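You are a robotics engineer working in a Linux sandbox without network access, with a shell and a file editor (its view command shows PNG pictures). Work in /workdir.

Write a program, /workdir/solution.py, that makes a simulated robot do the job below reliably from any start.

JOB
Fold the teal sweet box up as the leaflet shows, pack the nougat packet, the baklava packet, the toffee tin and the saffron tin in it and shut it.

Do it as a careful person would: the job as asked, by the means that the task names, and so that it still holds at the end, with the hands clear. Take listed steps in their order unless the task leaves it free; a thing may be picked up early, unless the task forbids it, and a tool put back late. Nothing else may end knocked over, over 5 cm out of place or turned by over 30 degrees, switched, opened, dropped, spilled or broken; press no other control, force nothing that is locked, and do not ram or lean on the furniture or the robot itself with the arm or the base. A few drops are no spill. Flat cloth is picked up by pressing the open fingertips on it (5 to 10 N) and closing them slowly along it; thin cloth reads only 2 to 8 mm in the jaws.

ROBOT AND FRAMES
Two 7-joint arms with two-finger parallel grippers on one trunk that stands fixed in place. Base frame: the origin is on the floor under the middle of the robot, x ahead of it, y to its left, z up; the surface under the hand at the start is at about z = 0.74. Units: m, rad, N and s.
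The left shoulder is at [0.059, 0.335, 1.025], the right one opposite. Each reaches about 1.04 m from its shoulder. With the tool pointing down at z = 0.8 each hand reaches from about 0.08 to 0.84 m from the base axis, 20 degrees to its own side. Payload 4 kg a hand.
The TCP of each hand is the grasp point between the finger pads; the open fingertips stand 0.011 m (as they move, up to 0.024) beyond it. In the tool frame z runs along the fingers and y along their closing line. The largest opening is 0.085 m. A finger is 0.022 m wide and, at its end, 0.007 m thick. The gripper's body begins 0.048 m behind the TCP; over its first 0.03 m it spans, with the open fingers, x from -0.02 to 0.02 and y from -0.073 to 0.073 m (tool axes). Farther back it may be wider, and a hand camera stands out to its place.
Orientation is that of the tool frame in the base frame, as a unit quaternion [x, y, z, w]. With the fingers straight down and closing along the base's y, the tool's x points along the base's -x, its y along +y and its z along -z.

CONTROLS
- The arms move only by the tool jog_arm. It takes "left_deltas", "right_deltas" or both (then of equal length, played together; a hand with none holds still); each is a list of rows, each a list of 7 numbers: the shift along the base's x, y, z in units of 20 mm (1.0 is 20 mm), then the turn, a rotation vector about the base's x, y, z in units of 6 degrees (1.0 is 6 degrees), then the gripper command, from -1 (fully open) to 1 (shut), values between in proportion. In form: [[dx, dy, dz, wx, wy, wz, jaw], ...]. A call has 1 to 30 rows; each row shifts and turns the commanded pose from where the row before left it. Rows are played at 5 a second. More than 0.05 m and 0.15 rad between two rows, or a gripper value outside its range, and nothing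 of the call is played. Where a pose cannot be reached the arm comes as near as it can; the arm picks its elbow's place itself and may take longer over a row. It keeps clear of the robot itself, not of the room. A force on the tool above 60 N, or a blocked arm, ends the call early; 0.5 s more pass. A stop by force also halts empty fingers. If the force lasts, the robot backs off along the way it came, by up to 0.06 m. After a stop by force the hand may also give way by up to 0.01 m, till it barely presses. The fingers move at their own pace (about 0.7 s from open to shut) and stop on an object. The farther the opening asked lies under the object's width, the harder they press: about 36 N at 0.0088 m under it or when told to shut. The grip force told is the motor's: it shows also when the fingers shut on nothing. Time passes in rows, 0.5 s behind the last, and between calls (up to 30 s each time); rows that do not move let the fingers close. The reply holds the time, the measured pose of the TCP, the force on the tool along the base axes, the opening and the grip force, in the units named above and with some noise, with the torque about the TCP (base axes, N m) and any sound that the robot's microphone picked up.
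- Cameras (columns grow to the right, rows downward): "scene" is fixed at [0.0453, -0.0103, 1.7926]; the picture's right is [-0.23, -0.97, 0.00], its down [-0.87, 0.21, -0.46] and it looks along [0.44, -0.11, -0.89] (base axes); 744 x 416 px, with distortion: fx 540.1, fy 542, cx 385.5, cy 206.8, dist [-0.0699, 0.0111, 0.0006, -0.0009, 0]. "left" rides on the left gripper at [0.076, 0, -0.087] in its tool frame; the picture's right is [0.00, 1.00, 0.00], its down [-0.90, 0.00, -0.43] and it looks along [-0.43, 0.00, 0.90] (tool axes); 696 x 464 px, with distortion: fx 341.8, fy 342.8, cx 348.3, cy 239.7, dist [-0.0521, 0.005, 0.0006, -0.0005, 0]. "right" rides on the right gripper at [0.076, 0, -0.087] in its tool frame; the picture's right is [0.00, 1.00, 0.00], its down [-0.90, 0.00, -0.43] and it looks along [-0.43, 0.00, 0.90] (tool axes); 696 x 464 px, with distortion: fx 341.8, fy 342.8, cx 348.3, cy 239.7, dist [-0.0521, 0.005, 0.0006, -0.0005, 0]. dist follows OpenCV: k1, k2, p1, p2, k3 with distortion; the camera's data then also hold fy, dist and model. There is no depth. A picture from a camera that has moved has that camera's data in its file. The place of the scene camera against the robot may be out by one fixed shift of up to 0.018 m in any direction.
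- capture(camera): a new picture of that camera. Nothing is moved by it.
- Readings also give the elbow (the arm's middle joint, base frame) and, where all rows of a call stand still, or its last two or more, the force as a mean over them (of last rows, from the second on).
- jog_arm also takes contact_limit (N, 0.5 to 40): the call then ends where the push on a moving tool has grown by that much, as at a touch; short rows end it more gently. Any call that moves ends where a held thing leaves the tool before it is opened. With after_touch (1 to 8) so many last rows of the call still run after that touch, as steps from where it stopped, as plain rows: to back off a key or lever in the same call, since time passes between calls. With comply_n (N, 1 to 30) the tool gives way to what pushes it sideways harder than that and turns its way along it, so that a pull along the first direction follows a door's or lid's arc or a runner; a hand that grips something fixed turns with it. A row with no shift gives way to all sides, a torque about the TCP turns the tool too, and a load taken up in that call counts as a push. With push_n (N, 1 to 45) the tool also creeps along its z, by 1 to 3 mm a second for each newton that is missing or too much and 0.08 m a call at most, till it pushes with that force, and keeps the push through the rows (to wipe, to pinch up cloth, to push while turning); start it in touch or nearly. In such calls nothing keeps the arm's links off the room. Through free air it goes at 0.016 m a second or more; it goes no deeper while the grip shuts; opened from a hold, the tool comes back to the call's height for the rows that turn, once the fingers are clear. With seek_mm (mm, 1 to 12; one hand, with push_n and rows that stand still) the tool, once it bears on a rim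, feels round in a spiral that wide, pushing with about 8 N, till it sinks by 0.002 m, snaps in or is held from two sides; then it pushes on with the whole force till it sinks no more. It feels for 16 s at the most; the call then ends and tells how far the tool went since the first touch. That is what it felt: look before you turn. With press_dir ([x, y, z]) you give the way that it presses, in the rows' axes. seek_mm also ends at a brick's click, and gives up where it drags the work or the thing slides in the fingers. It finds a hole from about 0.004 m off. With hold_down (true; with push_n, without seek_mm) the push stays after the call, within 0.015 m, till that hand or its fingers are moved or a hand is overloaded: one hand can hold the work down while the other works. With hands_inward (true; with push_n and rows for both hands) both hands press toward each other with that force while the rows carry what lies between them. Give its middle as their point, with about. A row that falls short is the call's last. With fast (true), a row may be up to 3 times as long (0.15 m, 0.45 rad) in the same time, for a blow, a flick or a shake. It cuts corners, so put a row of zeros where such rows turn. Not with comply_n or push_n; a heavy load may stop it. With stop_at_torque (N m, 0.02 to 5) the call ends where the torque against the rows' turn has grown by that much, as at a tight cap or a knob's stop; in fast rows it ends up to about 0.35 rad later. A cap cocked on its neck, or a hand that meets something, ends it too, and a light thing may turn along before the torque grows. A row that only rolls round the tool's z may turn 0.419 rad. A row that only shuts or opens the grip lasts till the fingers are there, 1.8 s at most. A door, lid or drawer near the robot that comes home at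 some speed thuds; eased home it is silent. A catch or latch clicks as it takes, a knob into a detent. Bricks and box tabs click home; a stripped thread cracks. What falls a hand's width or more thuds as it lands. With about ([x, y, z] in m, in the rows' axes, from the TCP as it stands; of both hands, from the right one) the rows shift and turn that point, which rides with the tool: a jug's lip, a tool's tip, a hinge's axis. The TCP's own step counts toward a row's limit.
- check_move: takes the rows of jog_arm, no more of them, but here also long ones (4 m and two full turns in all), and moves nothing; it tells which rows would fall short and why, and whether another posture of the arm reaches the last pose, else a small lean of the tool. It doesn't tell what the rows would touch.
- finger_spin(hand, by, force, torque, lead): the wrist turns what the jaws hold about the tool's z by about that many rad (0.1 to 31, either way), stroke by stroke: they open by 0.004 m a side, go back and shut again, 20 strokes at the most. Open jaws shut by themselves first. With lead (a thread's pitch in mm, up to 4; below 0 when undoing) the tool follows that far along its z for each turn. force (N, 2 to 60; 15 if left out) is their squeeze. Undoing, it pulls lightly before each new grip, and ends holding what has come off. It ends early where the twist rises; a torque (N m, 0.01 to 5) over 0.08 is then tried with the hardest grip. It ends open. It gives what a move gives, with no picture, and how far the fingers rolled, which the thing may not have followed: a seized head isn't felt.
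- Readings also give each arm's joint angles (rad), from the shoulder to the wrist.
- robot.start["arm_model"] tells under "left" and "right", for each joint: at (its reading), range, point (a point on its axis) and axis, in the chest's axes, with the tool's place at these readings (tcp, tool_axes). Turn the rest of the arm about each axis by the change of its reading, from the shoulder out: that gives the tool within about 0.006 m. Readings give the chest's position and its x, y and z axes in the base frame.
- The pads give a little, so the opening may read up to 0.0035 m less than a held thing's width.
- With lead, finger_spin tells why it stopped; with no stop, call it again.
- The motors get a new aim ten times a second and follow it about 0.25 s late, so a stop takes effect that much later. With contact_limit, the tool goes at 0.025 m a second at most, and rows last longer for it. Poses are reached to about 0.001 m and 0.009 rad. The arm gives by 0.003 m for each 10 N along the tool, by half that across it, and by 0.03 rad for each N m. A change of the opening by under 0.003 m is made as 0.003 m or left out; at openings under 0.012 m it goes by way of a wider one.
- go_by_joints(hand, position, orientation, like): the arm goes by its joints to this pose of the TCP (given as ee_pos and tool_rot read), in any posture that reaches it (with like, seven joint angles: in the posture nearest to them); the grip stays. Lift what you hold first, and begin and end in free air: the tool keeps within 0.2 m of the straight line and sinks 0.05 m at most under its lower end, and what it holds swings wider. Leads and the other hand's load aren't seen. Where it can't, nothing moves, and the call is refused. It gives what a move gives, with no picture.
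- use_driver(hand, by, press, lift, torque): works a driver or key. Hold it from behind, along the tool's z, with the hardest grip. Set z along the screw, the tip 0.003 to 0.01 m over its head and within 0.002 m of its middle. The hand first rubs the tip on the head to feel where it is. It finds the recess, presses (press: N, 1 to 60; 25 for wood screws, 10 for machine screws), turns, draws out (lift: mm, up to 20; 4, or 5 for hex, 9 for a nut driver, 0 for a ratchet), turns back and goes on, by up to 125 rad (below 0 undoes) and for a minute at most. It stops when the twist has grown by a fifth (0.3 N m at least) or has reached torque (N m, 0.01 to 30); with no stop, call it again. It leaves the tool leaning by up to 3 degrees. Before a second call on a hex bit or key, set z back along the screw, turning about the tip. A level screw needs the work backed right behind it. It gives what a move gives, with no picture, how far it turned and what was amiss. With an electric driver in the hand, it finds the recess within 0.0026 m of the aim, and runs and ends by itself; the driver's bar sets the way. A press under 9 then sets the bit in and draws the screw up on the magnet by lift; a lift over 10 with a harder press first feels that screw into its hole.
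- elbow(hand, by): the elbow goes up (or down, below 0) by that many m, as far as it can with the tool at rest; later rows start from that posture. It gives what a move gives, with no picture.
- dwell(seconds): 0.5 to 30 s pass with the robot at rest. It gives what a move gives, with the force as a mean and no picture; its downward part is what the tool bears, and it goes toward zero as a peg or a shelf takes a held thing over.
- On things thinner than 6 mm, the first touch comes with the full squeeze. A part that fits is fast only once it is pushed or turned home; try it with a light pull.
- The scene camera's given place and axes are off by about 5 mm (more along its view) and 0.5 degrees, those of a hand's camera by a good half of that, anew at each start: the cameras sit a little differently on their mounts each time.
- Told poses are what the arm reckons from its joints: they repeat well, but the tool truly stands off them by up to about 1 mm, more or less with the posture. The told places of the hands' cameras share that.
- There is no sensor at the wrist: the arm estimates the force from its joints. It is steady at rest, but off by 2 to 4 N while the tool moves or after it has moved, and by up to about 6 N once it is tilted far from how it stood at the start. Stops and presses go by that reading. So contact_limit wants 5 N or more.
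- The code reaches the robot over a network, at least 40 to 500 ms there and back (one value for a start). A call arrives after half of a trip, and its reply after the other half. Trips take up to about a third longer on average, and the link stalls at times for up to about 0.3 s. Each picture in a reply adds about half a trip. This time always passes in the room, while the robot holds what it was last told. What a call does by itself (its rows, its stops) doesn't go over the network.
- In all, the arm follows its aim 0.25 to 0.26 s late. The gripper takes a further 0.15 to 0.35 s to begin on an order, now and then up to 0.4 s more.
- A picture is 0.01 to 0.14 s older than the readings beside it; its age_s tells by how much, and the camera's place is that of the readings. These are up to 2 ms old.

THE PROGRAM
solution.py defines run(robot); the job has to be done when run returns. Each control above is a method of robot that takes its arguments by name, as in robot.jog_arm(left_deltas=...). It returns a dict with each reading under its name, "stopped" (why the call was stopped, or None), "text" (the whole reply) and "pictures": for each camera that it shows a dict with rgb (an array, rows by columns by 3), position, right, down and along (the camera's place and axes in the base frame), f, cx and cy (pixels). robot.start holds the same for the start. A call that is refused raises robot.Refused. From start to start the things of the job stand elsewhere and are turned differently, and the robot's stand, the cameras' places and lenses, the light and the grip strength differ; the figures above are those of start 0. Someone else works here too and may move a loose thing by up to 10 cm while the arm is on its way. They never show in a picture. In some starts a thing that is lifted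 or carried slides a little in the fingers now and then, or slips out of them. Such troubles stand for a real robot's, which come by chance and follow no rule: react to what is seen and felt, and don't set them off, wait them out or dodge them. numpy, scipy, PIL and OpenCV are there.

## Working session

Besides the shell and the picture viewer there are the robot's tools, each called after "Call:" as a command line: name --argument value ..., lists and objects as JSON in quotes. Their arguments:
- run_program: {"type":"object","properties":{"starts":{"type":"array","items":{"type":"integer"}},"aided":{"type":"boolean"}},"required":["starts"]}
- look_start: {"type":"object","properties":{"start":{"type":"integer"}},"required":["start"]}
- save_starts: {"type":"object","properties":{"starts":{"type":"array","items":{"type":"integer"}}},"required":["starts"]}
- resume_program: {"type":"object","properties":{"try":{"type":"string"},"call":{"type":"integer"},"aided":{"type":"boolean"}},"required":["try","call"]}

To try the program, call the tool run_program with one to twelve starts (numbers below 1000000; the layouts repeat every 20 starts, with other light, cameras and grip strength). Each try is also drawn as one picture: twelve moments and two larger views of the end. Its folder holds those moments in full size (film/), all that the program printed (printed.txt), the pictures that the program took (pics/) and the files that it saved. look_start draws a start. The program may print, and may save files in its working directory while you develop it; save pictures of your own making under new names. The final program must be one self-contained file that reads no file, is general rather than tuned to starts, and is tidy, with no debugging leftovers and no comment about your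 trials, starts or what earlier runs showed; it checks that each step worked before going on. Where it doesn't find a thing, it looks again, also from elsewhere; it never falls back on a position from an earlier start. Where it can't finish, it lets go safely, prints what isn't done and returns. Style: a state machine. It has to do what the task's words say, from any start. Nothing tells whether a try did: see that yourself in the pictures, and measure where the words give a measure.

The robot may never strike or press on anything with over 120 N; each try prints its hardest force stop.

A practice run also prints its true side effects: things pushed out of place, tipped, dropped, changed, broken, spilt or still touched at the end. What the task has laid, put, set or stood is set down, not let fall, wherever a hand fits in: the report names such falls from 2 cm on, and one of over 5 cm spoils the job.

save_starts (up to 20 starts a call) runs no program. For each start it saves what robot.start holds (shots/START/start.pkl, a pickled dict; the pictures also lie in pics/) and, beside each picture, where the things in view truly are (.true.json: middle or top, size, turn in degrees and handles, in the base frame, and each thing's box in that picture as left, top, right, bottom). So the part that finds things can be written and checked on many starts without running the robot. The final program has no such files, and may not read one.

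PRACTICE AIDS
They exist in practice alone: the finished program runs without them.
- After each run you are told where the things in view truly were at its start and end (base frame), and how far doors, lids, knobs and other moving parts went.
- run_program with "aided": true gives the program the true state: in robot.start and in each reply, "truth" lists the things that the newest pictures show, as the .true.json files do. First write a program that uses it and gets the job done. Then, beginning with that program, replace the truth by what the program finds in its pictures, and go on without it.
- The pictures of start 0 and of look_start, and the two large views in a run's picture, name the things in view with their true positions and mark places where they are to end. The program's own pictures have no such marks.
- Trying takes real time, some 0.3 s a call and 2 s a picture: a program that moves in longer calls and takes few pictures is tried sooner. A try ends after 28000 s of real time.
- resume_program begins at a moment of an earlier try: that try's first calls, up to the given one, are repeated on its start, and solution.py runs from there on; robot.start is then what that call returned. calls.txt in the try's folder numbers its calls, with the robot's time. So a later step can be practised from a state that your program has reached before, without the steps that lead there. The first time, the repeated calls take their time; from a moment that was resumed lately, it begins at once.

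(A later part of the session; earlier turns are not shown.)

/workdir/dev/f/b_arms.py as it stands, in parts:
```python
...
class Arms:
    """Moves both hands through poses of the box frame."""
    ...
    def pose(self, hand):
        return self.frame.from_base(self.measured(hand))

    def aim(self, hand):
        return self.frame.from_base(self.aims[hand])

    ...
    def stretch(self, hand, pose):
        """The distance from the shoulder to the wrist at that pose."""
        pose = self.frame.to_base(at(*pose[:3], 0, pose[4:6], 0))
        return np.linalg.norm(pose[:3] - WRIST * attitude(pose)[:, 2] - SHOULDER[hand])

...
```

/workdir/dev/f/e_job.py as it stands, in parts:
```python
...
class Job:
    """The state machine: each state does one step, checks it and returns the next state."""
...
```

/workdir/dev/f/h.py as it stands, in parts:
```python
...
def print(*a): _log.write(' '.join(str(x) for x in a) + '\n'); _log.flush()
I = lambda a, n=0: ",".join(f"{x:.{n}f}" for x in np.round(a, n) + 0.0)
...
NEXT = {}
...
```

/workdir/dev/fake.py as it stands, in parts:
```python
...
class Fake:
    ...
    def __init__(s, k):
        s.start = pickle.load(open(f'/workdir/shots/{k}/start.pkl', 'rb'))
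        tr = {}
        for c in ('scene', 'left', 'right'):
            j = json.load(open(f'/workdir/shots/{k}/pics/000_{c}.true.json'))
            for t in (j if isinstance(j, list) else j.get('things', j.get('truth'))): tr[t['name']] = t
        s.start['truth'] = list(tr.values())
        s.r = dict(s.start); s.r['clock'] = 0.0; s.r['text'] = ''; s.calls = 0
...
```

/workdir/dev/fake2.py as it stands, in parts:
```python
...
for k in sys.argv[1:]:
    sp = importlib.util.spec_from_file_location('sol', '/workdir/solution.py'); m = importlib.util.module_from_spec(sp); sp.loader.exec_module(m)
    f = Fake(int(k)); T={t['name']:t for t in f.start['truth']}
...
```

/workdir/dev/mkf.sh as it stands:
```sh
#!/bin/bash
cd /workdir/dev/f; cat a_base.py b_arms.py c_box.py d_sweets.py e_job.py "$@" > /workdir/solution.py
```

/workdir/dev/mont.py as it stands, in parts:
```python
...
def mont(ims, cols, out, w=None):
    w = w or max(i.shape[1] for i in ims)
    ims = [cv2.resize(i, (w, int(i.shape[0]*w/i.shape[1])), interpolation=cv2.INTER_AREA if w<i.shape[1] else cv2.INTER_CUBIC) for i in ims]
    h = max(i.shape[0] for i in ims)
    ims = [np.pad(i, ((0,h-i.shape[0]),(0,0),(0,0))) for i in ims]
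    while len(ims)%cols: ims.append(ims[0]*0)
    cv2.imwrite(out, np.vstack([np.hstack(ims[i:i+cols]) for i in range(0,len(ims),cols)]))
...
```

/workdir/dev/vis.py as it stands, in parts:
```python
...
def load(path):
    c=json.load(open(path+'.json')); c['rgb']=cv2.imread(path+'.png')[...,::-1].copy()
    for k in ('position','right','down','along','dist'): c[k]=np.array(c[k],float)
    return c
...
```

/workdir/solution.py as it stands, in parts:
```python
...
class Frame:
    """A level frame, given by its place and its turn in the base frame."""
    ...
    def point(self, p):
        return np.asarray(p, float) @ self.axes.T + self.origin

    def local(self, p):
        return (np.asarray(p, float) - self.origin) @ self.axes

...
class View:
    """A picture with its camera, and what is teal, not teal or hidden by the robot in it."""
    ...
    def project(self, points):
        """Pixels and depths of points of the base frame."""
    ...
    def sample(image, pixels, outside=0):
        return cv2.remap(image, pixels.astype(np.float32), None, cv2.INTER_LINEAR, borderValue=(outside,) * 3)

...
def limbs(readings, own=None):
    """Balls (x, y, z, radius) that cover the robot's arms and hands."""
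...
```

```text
truly, parts that move: teal sweet box right lid wing turns from 90 (shut) to 0 (open) degrees: 0 at the start, 0 to 89.6 on the way, 87.7 at the end; teal sweet box lid turns from 90 (shut) to 0 (open) degrees: 0 at the start, -1.2 to 93.7 on the way, 93.7 at the end; teal sweet box lid flap turns from 90 (shut) to 0 (open) degrees: 0 at the start, 0 to 98.5 on the way, 86 at the end; teal sweet box right front ear turns from 90 (shut) to 0 (open) degrees: -0 at the start, -0 to 171 on the way, 89.6 at the end; teal sweet box right back ear turns from 90 (shut) to 0 (open) degrees: 0 at the start, 0 to 172 on the way, 89.3 at the end; teal sweet box back wall turns from 90 (shut) to 0 (open) degrees: -0 at the start, -0.3 to 90.5 on the way, 87.4 at the end; teal sweet box inner wall turns from 90 (shut) to 0 (open) degrees: 0 at the start, -0.6 to 109.5 on the way, 89.3 at the end; teal sweet box wall top turns from 90 (shut) to 0 (open) degrees: -0 at the start, -0 to 101.7 on the way, 89.8 at the end
The box is folded, packed and shut.

start 111: the program ran to its end; ended at 429 s after 278 calls; force stops 0; side effects: none; picture: runs/046_start111/film.png
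truly, at the start (base frame, m): teal sweet box middle [0.561, 0.018, 0.745], turned 179.0 degrees; nougat packet middle [0.39, 0.239, 0.754], turned 97.0 degrees; teal sweet box inside top [0.561, 0.017, 0.747], turned 179.0 degrees; baklava packet middle [0.397, -0.344, 0.754], turned -140.0 degrees; toffee tin middle [0.631, 0.359, 0.752], turned 131.0 degrees; saffron tin middle [0.579, -0.454, 0.752], turned 153.0 degrees; teal sweet box right lid wing middle [0.447, -0.21, 0.745], turned to 0.0 degrees (shut 90.0, open 0.0); teal sweet box lid middle [0.558, -0.208, 0.745], turned to 0.0 degrees (shut 90.0, open 0.0); teal sweet box lid flap middle [0.556, -0.314, 0.745], turned to 0.0 degrees (shut 90.0, open 0.0); teal sweet box right back ear middle [0.439, -0.095, 0.745], turned to 0.0 degrees (shut 90.0, open 0.0); teal sweet box back wall middle [0.559, -0.098, 0.745], turned to -0.0 degrees (shut 90.0, open 0.0); teal sweet box right front ear middle [0.442, 0.137, 0.745], turned to -0.0 degrees (shut 90.0, open 0.0); teal sweet box left lid wing middle [0.668, -0.213, 0.745], turned to 0.0 degrees (shut 90.0, open 0.0); grey work mat middle [0.56, -0.041, 0.742], turned -91.0 degrees; teal sweet box right side middle [0.44, 0.02, 0.745], turned to 0.0 degrees (shut 90.0, open 0.0); teal sweet box front wall middle [0.562, 0.134, 0.745], turned to -0.0 degrees (shut 90.0, open 0.0)
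truly, at the end (base frame, m): teal sweet box middle [0.562, 0.018, 0.745], turned 179.0 degrees; teal sweet box inside top [0.562, 0.016, 0.747], turned 179.0 degrees; teal sweet box wall top middle [0.564, 0.107, 0.793], turned to 90.5 degrees (shut 90.0, open 0.0); teal sweet box front wall middle [0.564, 0.11, 0.77], turned to 89.4 degrees (shut 90.0, open 0.0); teal sweet box inner wall middle [0.563, 0.103, 0.77], turned to 88.6 degrees (shut 90.0, open 0.0); teal sweet box lid flap middle [0.563, 0.098, 0.77], turned to 86.0 degrees (shut 90.0, open 0.0); teal sweet box back wall middle [0.56, -0.075, 0.77], turned to 87.4 degrees (shut 90.0, open 0.0); teal sweet box left back ear middle [0.63, -0.072, 0.77], turned to 89.5 degrees (shut 90.0, open 0.0); teal sweet box lid middle [0.562, 0.011, 0.792], turned to 93.7 degrees (shut 90.0, open 0.0); teal sweet box left side middle [0.659, 0.016, 0.77], turned to 89.4 degrees (shut 90.0, open 0.0); teal sweet box left lid wing middle [0.655, 0.012, 0.773], turned to 87.8 degrees (shut 90.0, open 0.0); grey work mat middle [0.56, -0.042, 0.742], turned -91.0 degrees; teal sweet box right lid wing middle [0.469, 0.015, 0.773], turned to 87.8 degrees (shut 90.0, open 0.0); teal sweet box right side middle [0.465, 0.02, 0.77], turned to 89.4 degrees (shut 90.0, open 0.0); box leaflet middle [0.87, -0.026, 0.873], turned -91.0 degrees
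truly, parts that move: teal sweet box right lid wing turns from 90 (shut) to 0 (open) degrees: 0 at the start, 0 to 89.9 on the way, 87.8 at the end; teal sweet box lid turns from 90 (shut) to 0 (open) degrees: 0 at the start, -2.1 to 93.7 on the way, 93.7 at the end; teal sweet box lid flap turns from 90 (shut) to 0 (open) degrees: 0 at the start, 0 to 99 on the way, 86 at the end; teal sweet box right back ear turns from 90 (shut) to 0 (open) degrees: 0 at the start, 0 to 172 on the way, 89.3 at the end; teal sweet box back wall turns from 90 (shut) to 0 (open) degrees: -0 at the start, -0.4 to 90.5 on the way, 87.4 at the end; teal sweet box right front ear turns from 90 (shut) to 0 (open) degrees: -0 at the start, -0 to 172 on the way, 89.6 at the end; teal sweet box left lid wing turns from 90 (shut) to 0 (open) degrees: 0 at the start, 0 to 87.8 on the way, 87.8 at the end; teal sweet box right side turns from 90 (shut) to 0 (open) degrees: 0 at the start, 0 to 89.5 on the way, 89.4 at the end
The box is folded, packed and shut.
```

```bash
cd /workdir/runs; ls 046_start105 046_start105/film; cat 046_start105/calls.txt | cut -c1-260 | sed -n '1,40p'
```

```text
046_start105:
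calls.txt
film
film.png
pics
printed.txt
solution.py

046_start105/film:
00_0s.png
01_4s.png
02_13s.png
03_16s.png
04_19s.png
05_29s.png
06_35s.png
07_41s.png
08_50s.png
09_55s.png
10_68s.png
11_73s.png
1 4.0 s jog_arm
2 4.1 s capture
3 4.3 s capture
4 4.6 s capture
5 8.8 s jog_arm
6 10.4 s elbow
7 13.1 s elbow
8 13.2 s capture
9 13.4 s capture
10 13.6 s capture
11 16.4 s jog_arm
12 16.5 s capture
13 16.6 s capture
14 16.8 s capture
15 18.8 s jog_arm
16 18.9 s capture
17 19.1 s capture
18 19.3 s capture
19 23.8 s jog_arm
20 28.6 s jog_arm
21 28.7 s capture
22 28.9 s capture
23 29.0 s capture
24 32.9 s jog_arm
25 35.3 s jog_arm
26 37.3 s jog_arm
27 40.9 s jog_arm
28 43.1 s jog_arm
29 45.7 s jog_arm
30 50.1 s jog_arm
31 53.3 s jog_arm
32 55.2 s jog_arm
33 59.6 s jog_arm
34 62.0 s jog_arm
35 64.0 s jog_arm
36 67.8 s jog_arm
37 70.1 s jog_arm
38 72.7 s jog_arm
```

View /workdir/runs/046_start105/film.png

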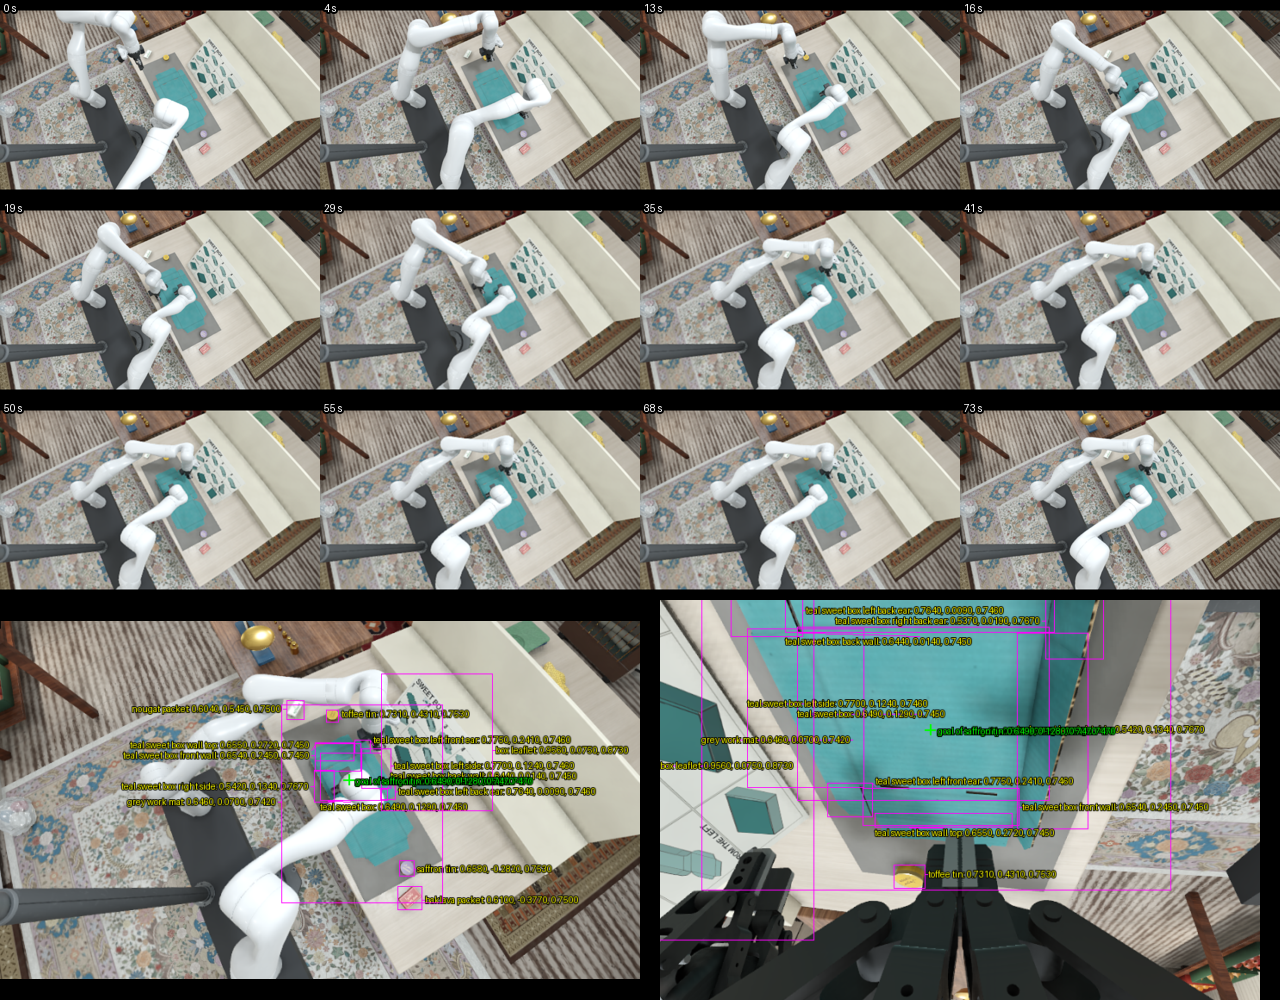

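View /workdir/runs/046_start109/film.png

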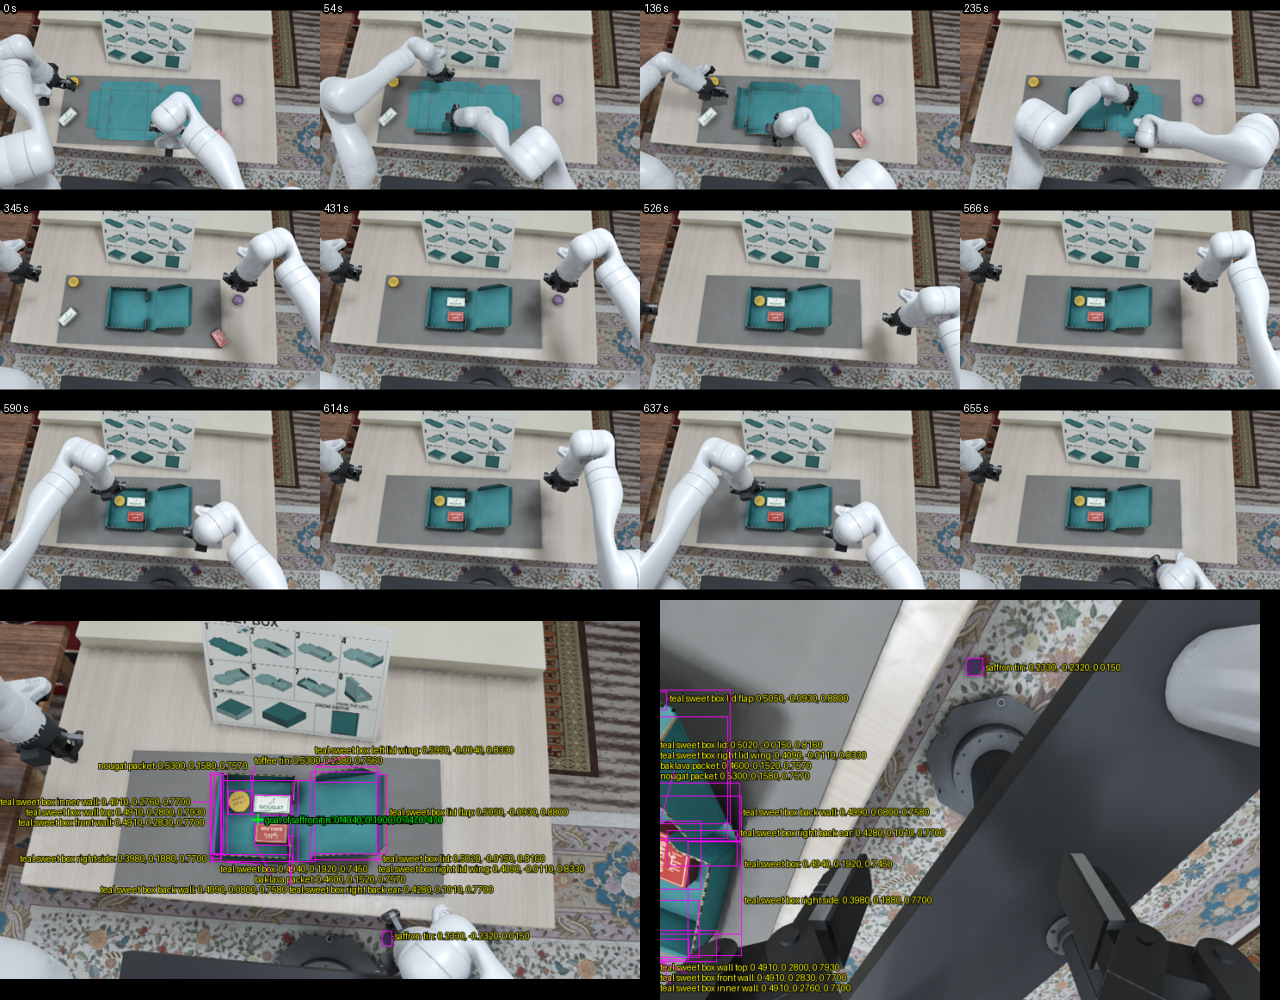

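```bash
cd /workdir/runs; sed -n '228,275p' 046_start109/calls.txt | tr '\n' ';'; echo; ls 046_start109/pics | grep png | sed -n '130,175p' | tr '\n' ' '; cat ../dev/ck.py; cat ../dev/f/r.py; cat ../dev/mont.py
```

```text
228 453.5 s capture;229 456.0 s jog_arm;230 459.7 s jog_arm;231 462.5 s jog_arm;232 463.0 s capture;233 468.1 s jog_arm;234 468.6 s capture;235 469.3 s capture;236 470.1 s capture;237 475.3 s jog_arm;238 475.7 s capture;239 478.2 s jog_arm;240 478.6 s capture;241 480.3 s jog_arm;242 482.5 s jog_arm;243 485.3 s jog_arm;244 486.7 s jog_arm;245 490.6 s jog_arm;246 493.4 s jog_arm;247 493.8 s capture;248 494.6 s capture;249 495.4 s capture;250 501.3 s jog_arm;251 501.8 s capture;252 502.6 s capture;253 503.3 s capture;254 508.4 s jog_arm;255 508.9 s capture;256 511.8 s jog_arm;257 512.3 s capture;258 513.0 s capture;259 513.7 s capture;260 518.9 s jog_arm;261 519.4 s capture;262 520.2 s capture;263 520.9 s capture;264 525.2 s jog_arm;265 525.7 s capture;266 526.5 s capture;267 527.2 s capture;268 531.2 s jog_arm;269 531.6 s capture;270 532.4 s capture;271 533.1 s capture;272 537.6 s jog_arm;273 538.2 s capture;274 538.9 s capture;275 539.6 s capture;
286_scene.png 287_left.png 288_right.png 290_scene.png 291_left.png 292_right.png 294_scene.png 295_left.png 296_right.png 298_scene.png 299_left.png 300_right.png 302_scene.png 303_left.png 304_right.png 306_scene.png 307_left.png 308_right.png 310_right.png 312_scene.png 313_left.png 314_right.png 316_scene.png 317_left.png 318_right.png 320_scene.png 321_left.png 322_right.png 324_scene.png 325_left.png 326_right.png 328_scene.png 329_left.png 330_right.png 332_scene.png 333_left.png 334_right.png 336_scene.png 337_left.png 338_right.png 340_right.png 342_scene.png 343_left.png 344_right.png 346_scene.png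 347_left.png """ck.py RUN CALL STATE PACKED -> f/r.py, a begin() for resume_program."""
from rp import *
d,n,state,packed=sys.argv[1],int(sys.argv[2]),sys.argv[3],int(sys.argv[4])
r=Run(d); e=next(e for e in r.ev if e[0]=='follow' and e[1]>n); f=next(e for e in r.ev if e[0]=='find'); first=next(e for e in r.ev if e[0]=='follow')
open('f/r.py','w').write(f'''
def begin(job):
    b = job.box; b.state = np.array({e[3].tolist()}); b.covariance = np.diag({np.diag(e[4]).tolist()}); b.firm = {e[5]}
    job.state = "{state}"; job.arms.frame = b.frame; job.home = Frame(*{first[3][:4].tolist()})
    job.balances = {{k: np.array(v, np.float32) for k, v in { {k:v.tolist() for k,v in f[8].items()} }.items()}}
    for s in job.sweets[:{packed}]:
        job.unpacked.remove(s); s.place = np.array([*b.frame.point([*s.slot, CARD + s.size[2]]), b.frame.yaw + 90])
    print("spins", [job.arms.aim(h)[3] for h in HANDS])
''')

def begin(job):
    b = job.box; b.state = np.array([492.7940200495296, -29.27125260939095, 744.2632137833127, -1.1575186149705585, 89.32618443276637, 90.00830843928244, 89.3, 0.8788453739529852, -1.111323527363358, 42.787286877284515, 89.35140072014914, 89.60036308772976, 89.61372981557406, 87.00226965771202, 89.45361366131074, 89.6, 91.00611532866421, 86.48923650659096, -4.436151298916205, -14.169838019541377, 14.739056959384644, -0.08909674041560069, 0.2512517938037288, 0.4325841186333103, 0.8015908048440619, -0.8341035067608349, 3.677083974674789, -0.10059785551908176, 0.02148172835998163, 0.12060713710554594, 1.8193247543872217, -4.010836370932728, -0.17492571501042659, 0.03694657809289762, -0.08409942635012449, -0.02215879985921505]); b.covariance = np.diag([0.11389678672880768, 0.6677349705614564, -0.0, 0.073697905921362, 0.4459788709829063, 0.48989535897944303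, 0.48999999999999994, 0.4886368930343591, 0.48999999999999994, 16.0, 0.21998727837719348, 0.4899983339906594, 16.0, 16.0, 0.24541187532184683, 0.48999999999999994, 16.0, 16.0, 0.0, 0.0, 0.0, 0.0, 0.0, 0.0, 0.0, 0.0, 0.0, 0.0, 0.0, 0.0, 0.0, 0.0, 0.0, 0.0, 0.0, 0.0]); b.firm = {'front wall': 89.4, 'wall top': 90, 'inner wall': 89.3, 'near side': 89.2, 'far side': 89.2, 'near front ear': 89.6, 'far front ear': 89.6}
    job.state = "tuck"; job.arms.frame = b.frame; job.home = Frame(*[492.04421666559176, -29.90947148111258, 744.2632137833127, -1.72674975834946])
    job.balances = {k: np.array(v, np.float32) for k, v in {'scene': [0.9422572255134583, 1.0141242742538452, 1.0497075319290161], 'left': [1.0157657861709595, 1.0022221803665161, 0.9825707674026489], 'right': [1.0170940160751343, 1.00421941280365, 0.9794238805770874]}.items()}
    for s in job.sweets[:4]:
        job.unpacked.remove(s); s.place = np.array([*b.frame.point([*s.slot, CARD + s.size[2]]), b.frame.yaw + 90])
    print("spins", [job.arms.aim(h)[3] for h in HANDS])
import sys, cv2, numpy as np
def mont(ims, cols, out, w=None):
    w = w or max(i.shape[1] for i in ims)
    ims = [cv2.resize(i, (w, int(i.shape[0]*w/i.shape[1])), interpolation=cv2.INTER_AREA if w<i.shape[1] else cv2.INTER_CUBIC) for i in ims]
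    h = max(i.shape[0] for i in ims)
    ims = [np.pad(i, ((0,h-i.shape[0]),(0,0),(0,0))) for i in ims]
    while len(ims)%cols: ims.append(ims[0]*0)
    cv2.imwrite(out, np.vstack([np.hstack(ims[i:i+cols]) for i in range(0,len(ims),cols)]))
if __name__=='__main__':
    cols, w = int(sys.argv[1]), int(sys.argv[2])
    ims=[]
    for p in sys.argv[3:]:
        i=cv2.imread(p); cv2.putText(i,'/'.join(p.split('/')[-3::2]),(5,18),0,0.55,(0,0,255),2); ims.append(i)
    mont(ims, cols, '/workdir/tmp/m.png', w)
```

```bash
cd /workdir/dev; cat > edge.py <<'E'
import sys,pickle,json,numpy as np,cv2,importlib.util
sp=importlib.util.spec_from_file_location('sol','/workdir/solution.py'); m=importlib.util.module_from_spec(sp); sp.loader.exec_module(m)
from mont import mont
ims=[]
for k in sys.argv[1:]:
    s=pickle.load(open(f'/workdir/shots/{k}/start.pkl','rb')); T={}
    for c in ('scene','left','right'):
        j=json.load(open(f'/workdir/shots/{k}/pics/000_{c}.true.json'))
        for t in (j if isinstance(j,list) else j.get('things',j.get('truth'))): T[t['name']]=t
    t=T['teal sweet box']; F=m.Frame(t['centre'][0]*1000,t['centre'][1]*1000,740,t['yaw']%360-180)
    v=m.View('scene',s['pictures']['scene'],m.limbs(s))
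    U,V=np.meshgrid(np.arange(330,-330,-3.),np.arange(560,-680,-3.),indexing='ij')
    px,_=v.project(F.point(np.stack([U,V,0*U],-1)))
    im=np.ascontiguousarray(v.sample(v.rgb,px)[...,::-1].astype(np.uint8))
    for u,c in ((-152,(0,255,0)),(-200,(0,255,255)),(-250,(0,0,255))): cv2.line(im,(0,(330-u)//3),(im.shape[1],(330-u)//3),c,1)
    cv2.putText(im,k,(4,16),0,.6,(0,0,255),2); ims.append(im)
    print(k,np.round(F.origin[:2]),s.get('chest position'),[np.round(F.local(np.array(T[n]['centre'])*1000)[:2]).astype(int).tolist() for n in m.SWEETS if n in T])
mont(ims,3,'/workdir/tmp/m.png')
E
python3 edge.py 0 1 2 3 5 6 7 9 11 13 15 18
```

```text
0 [493. -27.] [-0.0001, -0.0001, 1.0249] [[84, 306], [-116, -466], [-95, 389], [133, -406]]
1 [609. -49.] [0.0, 0.0, 1.0248] [[45, 351], [-46, -415], [-171, 221], [132, -356]]
2 [506.  46.] [0.0001, -0.0, 1.0249] [[118, 344], [-133, -395], [-126, 284], [129, -422]]
3 [461.  33.] [-0.0002, -0.0001, 1.0249] [[67, 368], [-103, -436], [-33, 235], [99, -440]]
5 [649. 129.] [0.0001, -0.0001, 1.0248] [[-67, 413], [-12, -507], [66, 306], [30, -410]]
6 [462. 139.] [-0.0, 0.0001, 1.0249] [[-20, 384], [138, -365], [-160, 206], [-159, -400]]
7 [656.  44.] [0.0001, -0.0, 1.0251] [[-98, 345], [-163, -430], [64, 237], [-77, -435]]
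9 [493. 194.] [0.0002, -0.0, 1.0248] [[-45, 287], [-126, -435], [130, 281], [64, -534]]
11 [561.  18.] [-0.0, 0.0001, 1.0248] [[-175, 218], [-158, -365], [64, 342], [26, -472]]
13 [633. 126.] [0.0001, -0.0001, 1.0247] [[-113, 271], [-136, -380], [48, 304], [-23, -426]]
15 [534.  99.] [0.0001, -0.0001, 1.0247] [[-126, 263], [-34, -465], [21, 437], [132, -418]]
18 [506. 130.] [0.0001, 0.0, 1.025] [[-22, 345], [-166, -434], [-87, 240], [105, -514]]
```

View /workdir/tmp/m.png

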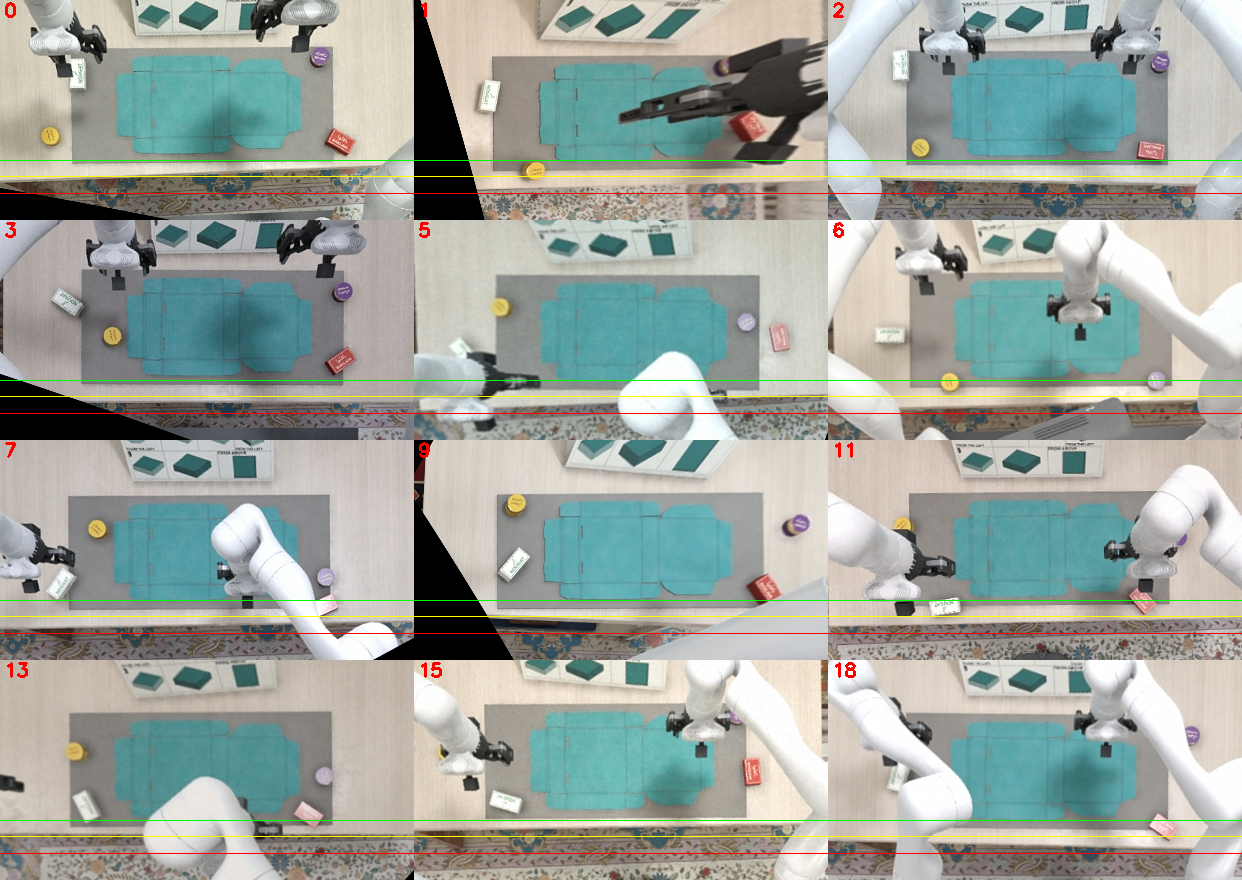

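```bash
cd /workdir/dev
cat > f/x1.py <<'E'
_call = Arms.call
def call(self, control, **kw):
    _call(self, control, **kw); r = self.readings
    print("   J", I(np.array(r["left_joint angles"]), 2), "el", I(np.array(r["left_elbow"]) * 1000), "aim", I(self.aim(L)), "is", I(self.pose(L)), "st", round(self.stretch(L, self.pose(L))))
    if "out of reach" in r["text"]: print(r["text"][-700:]); print(kw)
Arms.call = call
NEXT["far_side"] = lambda j, n: None
def begin(job): print([(j["range"]) for j in job.robot.start["arm_model"]["left"]["joints"]] if "joints" in job.robot.start["arm_model"]["left"] else job.robot.start["arm_model"]["left"])
_bo = Job.back_off
def bo(self):
    _bo(self); self.setbacks[self.state] += 9
Job.back_off = bo
E
./mkf.sh h.py x1.py; cat kin.py | head -40; python3 - <<'E'
import pickle; s=pickle.load(open('/workdir/shots/5/start.pkl','rb')); print(s['arm_model']['left'])
E
```

```text
import pickle, numpy as np
from scipy.spatial.transform import Rotation as Rot
np.set_printoptions(suppress=True, precision=2, linewidth=200)
S=pickle.load(open('/workdir/shots/0/start.pkl','rb'))
def fk(h,q):
    m=S['arm_model'][h]; M=np.eye(3); t=np.zeros(3); pts=[]
    for p,a,q0,qq in zip(m['point'],m['axis'],m['at'],q):
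        p=np.array(p); pts.append(M@p+t); Rj=Rot.from_rotvec(np.array(a)*(qq-q0)).as_matrix()
        t=t+M@(p-Rj@p); M=M@Rj
    pts.append(M@np.array(m['tcp'])+t)
    return (np.array(pts)+[0,0,1.025])*1000, M@np.array(m['tool_axes']).T
def links(h,q):
    P,T=fk(h,q)
    return dict(upper=(P[1],P[3]),fore=(P[3],P[5]),wrist=(P[5],P[6]),grip=(P[6],P[7]-T[:,2]*60),cam=(P[7]+T@[76,0,-87],)*2)
def dist(a,b):
    s=np.linspace(0,1,30)[:,None]; A=a[0]+s*(a[1]-a[0]); B=b[0]+s*(b[1]-b[0])
    return np.linalg.norm(A[:,None]-B[None],axis=2).min()
def near(ql,qr,n=3):
    a,b=links('left',ql),links('right',qr)
    return sorted((round(dist(a[i],b[j])),i,j) for i in a for j in b)[:n]
def swivel(h,q):
    P,_=fk(h,q); d=P[5]-P[1]; d/=np.linalg.norm(d); up=np.array([0,0,1.])-d*d[2]; up/=np.linalg.norm(up)
    out=np.cross(up,d)*(1 if h=='left' else -1); e=P[3]-P[1]
    return np.degrees(np.arctan2(e@out,e@up))
if __name__=='__main__':
    import sys
    for r in sys.argv[1:]:
        rows=[eval(l) for l in open(f'/workdir/runs/{r}/joints.txt')]
        print(r,' '.join(f"{x[0]:.0f}:{swivel('left',x[1][0]):.0f}/{swivel('right',x[2][0]):.0f}/{near(x[1][0],x[2][0])[0][0]}" for x in rows[::2]))
        print('  last',near(rows[-1][1][0],rows[-1][2][0]))
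{'at': [-0.15708, 0.37455, -0.49847, 1.55858, 0.18466, 1.25542, 2.77176], 'range': [[-3.05433, 3.05433], [-2.19911, 2.19911], [-3.05433, 3.05433], [0.03491, 2.53073], [-3.05433, 3.05433], [-2.04204, 2.04204], [-3.05433, 3.05433]], 'point': [[0.06, 0.33, -0.1284], [0.0592, 0.3353, 0.0], [0.1342, 0.3536, 0.1958], [0.2083, 0.3597, 0.3927], [0.3911, 0.2821, 0.3292], [0.485, 0.2456, 0.2964], [0.4849, 0.2453, 0.129]], 'axis': [[0.0, 0.0, -1.0], [-0.1564, 0.9877, 0.0], [0.3613, 0.0572, 0.9307], [0.302, 0.9371, -0.1749], [0.8865, -0.3436, -0.3099], [0.3613, 0.9325, -0.0002], [0.0003, -0.0003, -1.0]], 'slides': [False, False, False, False, False, False, False], 'tcp': [0.485, 0.2453, -0.0131], 'tool_axes': [[-1.0, -0.0002, -0.0003], [-0.0002, 1.0, -0.0003], [0.0003, -0.0003, -1.0]]}
```

Call:
run_program --starts '[105]' --aided true

```text
start 105: the program ran to its end; ended at 38 s after 26 calls; force stops 0; side effects: none; picture: runs/047_start105/film.png
truly, at the start (base frame, m): teal sweet box middle [0.649, 0.129, 0.745], turned 177.0 degrees; nougat packet middle [0.604, 0.545, 0.75], turned 36.0 degrees; teal sweet box inside top [0.649, 0.128, 0.747], turned 177.0 degrees; baklava packet middle [0.61, -0.377, 0.75], turned 9.0 degrees; toffee tin middle [0.731, 0.431, 0.753], turned 42.0 degrees; saffron tin middle [0.658, -0.282, 0.753], turned -64.0 degrees; teal sweet box right front ear middle [0.534, 0.252, 0.745], turned to -0.0 degrees (shut 90.0, open 0.0); teal sweet box right lid wing middle [0.528, -0.095, 0.745], turned to 0.0 degrees (shut 90.0, open 0.0); teal sweet box right side middle [0.528, 0.135, 0.745], turned to 0.0 degrees (shut 90.0, open 0.0); teal sweet box right back ear middle [0.523, 0.019, 0.745], turned to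 0.0 degrees (shut 90.0, open 0.0); teal sweet box wall top middle [0.655, 0.272, 0.745], turned to -0.0 degrees (shut 90.0, open 0.0); teal sweet box inner wall middle [0.656, 0.299, 0.745], turned to 0.0 degrees (shut 90.0, open 0.0); teal sweet box front wall middle [0.654, 0.245, 0.745], turned to -0.0 degrees (shut 90.0, open 0.0); teal sweet box lid middle [0.639, -0.097, 0.745], turned to 0.0 degrees (shut 90.0, open 0.0); teal sweet box lid flap middle [0.634, -0.203, 0.745], turned to 0.0 degrees (shut 90.0, open 0.0); teal sweet box back wall middle [0.644, 0.014, 0.745], turned to -0.0 degrees (shut 90.0, open 0.0)
truly, at the end (base frame, m): teal sweet box middle [0.649, 0.129, 0.745], turned 177.0 degrees; nougat packet middle [0.604, 0.545, 0.75], turned 36.0 degrees; teal sweet box inside top [0.649, 0.127, 0.747], turned 177.0 degrees; baklava packet middle [0.61, -0.377, 0.75], turned 9.0 degrees; toffee tin middle [0.731, 0.431, 0.753], turned 42.0 degrees; saffron tin middle [0.658, -0.282, 0.753], turned -64.0 degrees; teal sweet box left side middle [0.77, 0.124, 0.746], turned to 0.0 degrees (shut 90.0, open 0.0); teal sweet box right back ear middle [0.537, 0.019, 0.767], turned to 0.0 degrees (shut 90.0, open 0.0); teal sweet box left front ear middle [0.775, 0.241, 0.746], turned to 0.0 degrees (shut 90.0, open 0.0); teal sweet box right side middle [0.542, 0.134, 0.767], turned to 63.8 degrees (shut 90.0, open 0.0); grey work mat middle [0.646, 0.07, 0.742], turned -93.0 degrees; teal sweet box back wall middle [0.644, 0.013, 0.745], turned to 0.0 degrees (shut 90.0, open 0.0); teal sweet box front wall middle [0.654, 0.245, 0.745], turned to 0.0 degrees (shut 90.0, open 0.0); teal sweet box wall top middle [0.656, 0.272, 0.745], turned to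 -0.0 degrees (shut 90.0, open 0.0); teal sweet box left back ear middle [0.764, 0.009, 0.746], turned to 0.0 degrees (shut 90.0, open 0.0); box leaflet middle [0.956, 0.075, 0.873], turned -90.0 degrees
truly, parts that move: teal sweet box right front ear turns from 90 (shut) to 0 (open) degrees: -0 at the start, -0 to -0 on the way, -0 at the end; teal sweet box right lid wing turns from 90 (shut) to 0 (open) degrees: 0 at the start, 0 to 0 on the way, 0 at the end; teal sweet box right side turns from 90 (shut) to 0 (open) degrees: 0 at the start, 0 to 63.8 on the way, 63.8 at the end; teal sweet box right back ear turns from 90 (shut) to 0 (open) degrees: 0 at the start, 0 to 0 on the way, 0 at the end; teal sweet box wall top turns from 90 (shut) to 0 (open) degrees: -0 at the start, -0 to -0 on the way, -0 at the end; teal sweet box inner wall turns from 90 (shut) to 0 (open) degrees: 0 at the start, 0 to 0 on the way, 0 at the end; teal sweet box front wall turns from 90 (shut) to 0 (open) degrees: -0 at the start, -0 to -0 on the way, 0 at the end; teal sweet box lid turns from 90 (shut) to 0 (open) degrees: 0 at the start, 0 to 0 on the way, 0 at the end
```

```bash
cd /workdir/runs; cut -c1-700 047_start105/log.txt | tail -n +2
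```

```text
== survey call 0 t0
  LOOK 0 ok=True q[425, 451] cpu0.14 at 646,125,745,-2 err -2.4,-4.2,1.5,0.1 
   J 3.07,-0.76,2.73,0.87,0.28,1.56,-0.20 el 348,334,1332 aim -195,159,300,2,0,0,85 is -1,130,249,180,0,0,0 st 671
 1 t4 survey l -1,130,249 d-1,0,-1 F-2,-1,0 r 0,-260,250 d0,0,0 F-1,-1,-1 
  LOOK 4 ok=True q[389, 435] cpu0.13 at 648,128,745,-2 err -0.4,-1.5,1.5,0.1 
   J 2.71,-0.63,2.39,1.51,0.46,1.18,-0.35 el 289,418,1367 aim -2,127,250,180,0,0,0 is -100,170,170,180,0,0,0 st 546
 5 t9 travel l -100,170,170 d0,0,0 F-1,0,0 r 40,-73,119 d0,-1,0 F-1,1,0 
   J 2.92,-0.56,2.78,1.50,0.22,1.12,-0.14 el 278,360,1384 aim -100,170,170,180,0,0,0 is -100,170,169,180,0,0,0 st 546
ft_force: [-0.9, -0.3, 0.7]
left_ft_torque: [-0.01, -0.21, -0.04]
left_finger_gap: 0.0
left_gripper_force: 30.2
left_joint angles: [2.923, -0.555, 2.775, 1.504, 0.216, 1.124, -0.145]
left_elbow: [0.278, 0.36, 1.3839]
left hand out of reach, approached as far as the arm can: row 1
right_ee_pos: [0.6813, 0.0437, 0.8858]
right_tool_rot: [-0.674, 0.705, 0.094, 0.2]
right_ft_force: [-0.5, 1.0, -0.1]
right_ft_torque: [-0.11, -0.12, 0.15]
right_finger_gap: 0.0
right_gripper_force: 30.7
right_joint angles: [0.845, 1.136, 1.199, 1.063, -1.449, 1.388, -1.443]
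right_elbow: [0.3219, -0.0491, 1.197]
chest position: [-0.0002, -0.0001, 1.0248]
chest axes: [[1.0, 0.0, 0.0], [0.0, 1.0, 0.0], [0.0, 0.0, 1.0]]
{'hand': 'left', 'by': 0.3}
   J 2.92,-0.56,2.77,1.50,0.22,1.12,-0.14 el 278,361,1384 aim -100,170,169,180,0,0,0 is -100,170,169,180,0,0,0 st 546
ft_ft_force: [-0.7, -0.4, 0.8]
left_ft_torque: [0.02, -0.18, -0.03]
left_finger_gap: 0.0
left_gripper_force: 30.6
left_joint angles: [2.922, -0.555, 2.773, 1.503, 0.216, 1.124, -0.145]
left_elbow: [0.2778, 0.361, 1.384]
right_ee_pos: [0.6822, 0.0431, 0.8853]
right_tool_rot: [-0.674, 0.705, 0.094, 0.2]
right_ft_force: [-0.3, 0.3, 0.1]
right_ft_torque: [-0.22, 0.03, 0.2]
right_finger_gap: 0.0
right_gripper_force: 31.4
right_joint angles: [0.487, 0.916, 0.183, 1.04, -0.578, 0.948, -1.726]
right_elbow: [0.3579, -0.178, 1.2802]
right hand out of reach, approached as far as the arm can: row 1
chest position: [-0.0002, -0.0001, 1.0248]
chest axes: [[1.0, 0.0, 0.0], [0.0, 1.0, 0.0], [0.0, 0.0, 1.0]]
{'hand': 'right', 'by': 0.3}
  LOOK 10 ok=True q[293, 316] cpu0.12 at 648,127,746,-3 err -0.3,-1.9,2.1,0.0 
== near_side call 10 t13
   J 3.00,-0.83,2.36,1.78,0.74,0.87,-0.94 el 367,359,1311 aim -101,170,169,180,0,0,0 is -161,18,30,180,1,0,24 st 479
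 11 t16 travel l -161,18,30 d0,0,0 F0,-1,1 g24.4/0 r 39,-12,28 d-1,0,0 F0,1,0 
  LOOK 14 ok=True q[194, 202] cpu0.14 at 648,128,746,-3 err -0.4,-1.7,2.1,0.0 
   J 3.00,-0.91,2.36,1.79,0.84,0.83,-1.02 el 388,360,1287 aim -160,18,30,180,1,0,24 is -159,17,-2,180,1,0,24 st 476
 15 t19 land l -159,17,-2 d1,-1,5 F-2,-1,11 g24.4/0 r 39,-12,5 d8,5,22 F3,2,21 
  LOOK 18 ok=True q[159, 167] cpu0.07 at 648,128,744,-3 err -0.4,-1.8,0.7,0.0 
   J 3.04,-0.93,2.28,1.67,0.87,1.06,-1.12 el 394,347,1281 aim -161,18,-6,180,1,0,24 is -147,17,26,184,2,-6,24 st 508
 19 t24 stroke l -147,17,26 d-5,-2,-2 F-8,-2,-1 g24.4/0 r 39,-12,7 d12,5,25 F6,2,23 ns=36
   J 2.92,-0.87,2.16,1.60,0.78,1.12,-0.92 el 375,386,1299 aim -142,18,28,184,1,-6,24 is -123,18,85,180,1,0,0 st 526
 20 t29 fold_pane l -123,18,85 d0,0,1 F-1,-2,1 r 40,-12,7 d11,5,24 F6,2,23 ns=64
  LOOK 23 ok=True q[190, 198] cpu0.20 at 649,127,744,-3 err -0.3,-1.9,0.7,0.0 ns:64/64
== far_side call 23 t29
   NOTE left hand out of reach, approached as far as the arm can: row 12 (row 12: joint 1 at its end (1 is at the shoulder); short by 0.011 m and 0.017 rad)
   J 3.06,-1.36,1.67,0.72,1.44,1.54,-0.60 el 470,351,1119 aim -124,18,84,180,1,0,0 is 119,38,80,180,-9,0,20 st 694
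9, 1.1188]
left hand out of reach, approached as far as the arm can: row 12 (row 12: joint 1 at its end (1 is at the shoulder); short by 0.011 m and 0.017 rad)
right_ee_pos: [0.6207, 0.1074, 0.8412]
right_tool_rot: [-0.676, 0.704, 0.09, 0.201]
right_ft_force: [0.8, -0.5, -0.1]
right_ft_torque: [0.27, -0.07, 0.35]
right_finger_gap: 0.0
right_gripper_force: 30.1
right_joint angles: [0.632, 0.906, 0.169, 1.218, -0.602, 0.742, -1.768]
right_elbow: [0.3308, -0.1381, 1.2829]
left joints allow a turn about the tool's z of: [3.665, -2.443]
right joints allow a turn about the tool's z of: [1.571, -5.76]
chest position: [0.0, 0.0, 1.0248]
chest axes: [[1.0, 0.0, 0.0], [0.0, 1.0, 0.0], [0.0, 0.0, 1.0]]
{'left_deltas': [[0.005953444201041796, -0.018454333426461265, 0.05002985931275008, 0.016039225231684617, 0.004861417496697323, 0.059624445510369474, 1.0], [0.0, 0.0, 0.0, 0.0, 0.0, 0.0, 1.0], [0.0, 0.0, 0.0, 0.0, 0.0, 0.0, 1.0], [0.6461538042598148, 1.2788264548060266, -0.010284409321019183, -0.011634210692103783, -0.08566935120141668, -0.03388531393318319, 1.0], [0.6461529028617196, 1.2788265723360535, -0.010384812783882435, -0.01132999027459423, -0.08570901739770927, -0.033888091583136916, 1.0], [1.6799983735183162, 0.2578649915453767, 0.16666666666666857, 0.0, 0.0, 0.0, 1.0], [1.6799983735183162, 0.25786499154537806, 0.16666666666666288, 0.0, 0.0, 0.0, 1.0], [1.6799983735183162, 0.257864
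 24 t33 travel l 119,38,80 d0,0,0 F0,-2,1 g19.6/0 r -24,-11,75 d0,0,0 F1,0,0 
Setback in folding the far side up: a pose is out of reach
   NOTE left hand out of reach, approached as far as the arm can: row 7 (row 7: joint 1 at its end (1 is at the shoulder); short by 0.02 m and 0.0 rad)
   J 3.06,-1.29,1.71,0.71,1.37,1.57,-0.60 el 462,350,1149 aim 119,38,80,180,-9,0,24 is 114,40,120,181,-9,0,24 st 696
w: [0.462, 0.35, 1.149]
left hand out of reach, approached as far as the arm can: row 7 (row 7: joint 1 at its end (1 is at the shoulder); short by 0.02 m and 0.0 rad)
right_ee_pos: [0.611, 0.0829, 0.8956]
right_tool_rot: [-0.675, 0.704, 0.09, 0.202]
right_ft_force: [0.5, 0.6, -1.6]
right_ft_torque: [0.03, 0.0, 0.04]
right_finger_gap: 0.0
right_gripper_force: 31.7
right_joint angles: [0.62, 0.792, 0.19, 1.265, -0.576, 0.813, -1.777]
right_elbow: [0.3081, -0.16, 1.3188]
left joints allow a turn about the tool's z of: [3.665, -2.443]
right joints allow a turn about the tool's z of: [1.396, -5.76]
chest position: [0.0, 0.0, 1.0248]
chest axes: [[1.0, 0.0, 0.0], [0.0, 1.0, 0.0], [0.0, 0.0, 1.0]]
{'left_deltas': [[0.0, 0.0, 0.0, 0.0, 0.0, 0.0, 0.43529411764705883], [0.0, 0.0, 0.0, 0.0, 0.0, 0.0, 0.43529411764705883], [0.0, 0.0, 0.0, 0.0, 0.0, 0.0, 0.43529411764705883], [0.0, 0.0, 0.0, 0.0, 0.0, 0.0, 0.43529411764705883], [0.0, 0.0, 0.0, 0.0, 0.0, 0.0, 0.43529411764705883], [-0.22707363769514471, 0.013757766924771885, 1.4826490774667946, 0.0, 0.0, 0.0, 0.43529411764705883], [-0.22707363769513905, 0.013757766924773308, 1.4826490774667946, 0.0, 0.0, 0.0, 0.43529411764705883], [-0.22707363769513905, 0.013757766924773308, 1.4826490774668002, 0.0, 0.0, 0.0, 0.43529411764705883]], 'right_deltas': [[0.0, 0.0, 0.0, 0.0, 0.0, 0.0, 1.0], [0.0, 0.0, 0.0, 0.0, 0.0, 0.0, 1.0], [0.0, 0.0, 0.0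, 0.0,
 25 t36 back_off l 114,40,120 d0,0,0 F0,-1,0 g23.5/0 r -32,-36,129 d0,0,0 F0,1,-2 
While backing off: a pose is out of reach
   NOTE left hand out of reach, approached as far as the arm can: row 6 (row 6: joint 1 at its end (1 is at the shoulder); short by 0.019 m and 0.0 rad)
   J 3.06,-1.26,1.70,0.69,1.36,1.60,-0.58 el 458,348,1160 aim 114,40,120,181,-9,0,24 is 111,41,141,181,-9,0,24 st 698
, 0.3479, 1.16]
left hand out of reach, approached as far as the arm can: row 6 (row 6: joint 1 at its end (1 is at the shoulder); short by 0.019 m and 0.0 rad)
right_ee_pos: [0.6057, 0.0691, 0.9283]
right_tool_rot: [-0.675, 0.704, 0.09, 0.202]
right_ft_force: [-1.1, 0.3, -0.1]
right_ft_torque: [-0.2, -0.26, 0.05]
right_finger_gap: 0.0
right_gripper_force: 31.2
right_joint angles: [0.613, 0.733, 0.202, 1.274, -0.56, 0.866, -1.787]
right_elbow: [0.2939, -0.1721, 1.3372]
left joints allow a turn about the tool's z of: [3.665, -2.443]
right joints allow a turn about the tool's z of: [1.396, -5.76]
chest position: [0.0, 0.0, 1.0248]
chest axes: [[1.0, 0.0, 0.0], [0.0, 1.0, 0.0], [0.0, 0.0, 1.0]]
{'left_deltas': [[0.0, 0.0, 0.0, 0.0, 0.0, 0.0, 0.43529411764705883], [0.0, 0.0, 0.0, 0.0, 0.0, 0.0, 0.43529411764705883], [0.0, 0.0, 0.0, 0.0, 0.0, 0.0, 0.43529411764705883], [0.0, 0.0, 0.0, 0.0, 0.0, 0.0, 0.43529411764705883], [0.0, 0.0, 0.0, 0.0, 0.0, 0.0, 0.43529411764705883], [-0.3099452843436893, 0.01994938250877709, 1.9703664504705956, 0.0, 0.0, 0.0, 0.43529411764705883], [-0.3099452843436893, 0.019949382508778514, 1.9703664504705956, 0.0, 0.0, 0.0, 0.43529411764705883]], 'right_deltas': [[0.0, 0.0, 0.0, 0.0, 0.0, 0.0, 1.0], [0.0, 0.0, 0.0, 0.0, 0.0, 0.0, 1.0], [0.0, 0.0, 0.0, 0.0, 0.0, 0.0, 1.0], [0.0, 0.0, 0.0, 0.0, 0.0, 0.0, 1.0], [0.0, 0.0, 0.0, 0.0, 0.0, 0.0, 1.0], [-0.2882815066
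 26 t38 back_off l 111,41,141 d0,0,0 F-1,0,1 g23.5/0 r -37,-50,162 d0,0,0 F-1,0,0 
While backing off: a pose is out of reach
Not done: folding the far side up, folding the front ears in, creasing the inner wall, creasing the front wall, rolling the front wall over the ears, locking the inner wall, folding the back ears in, folding the near wing, folding the far wing, folding the lid's flap, lifting the lid off the mat, raising the back wall, packing the nougat packet, packing the baklava packet, packing the toffee tin, packing the saffron tin, closing the lid and tucking its flap in, pressing the lid home
```

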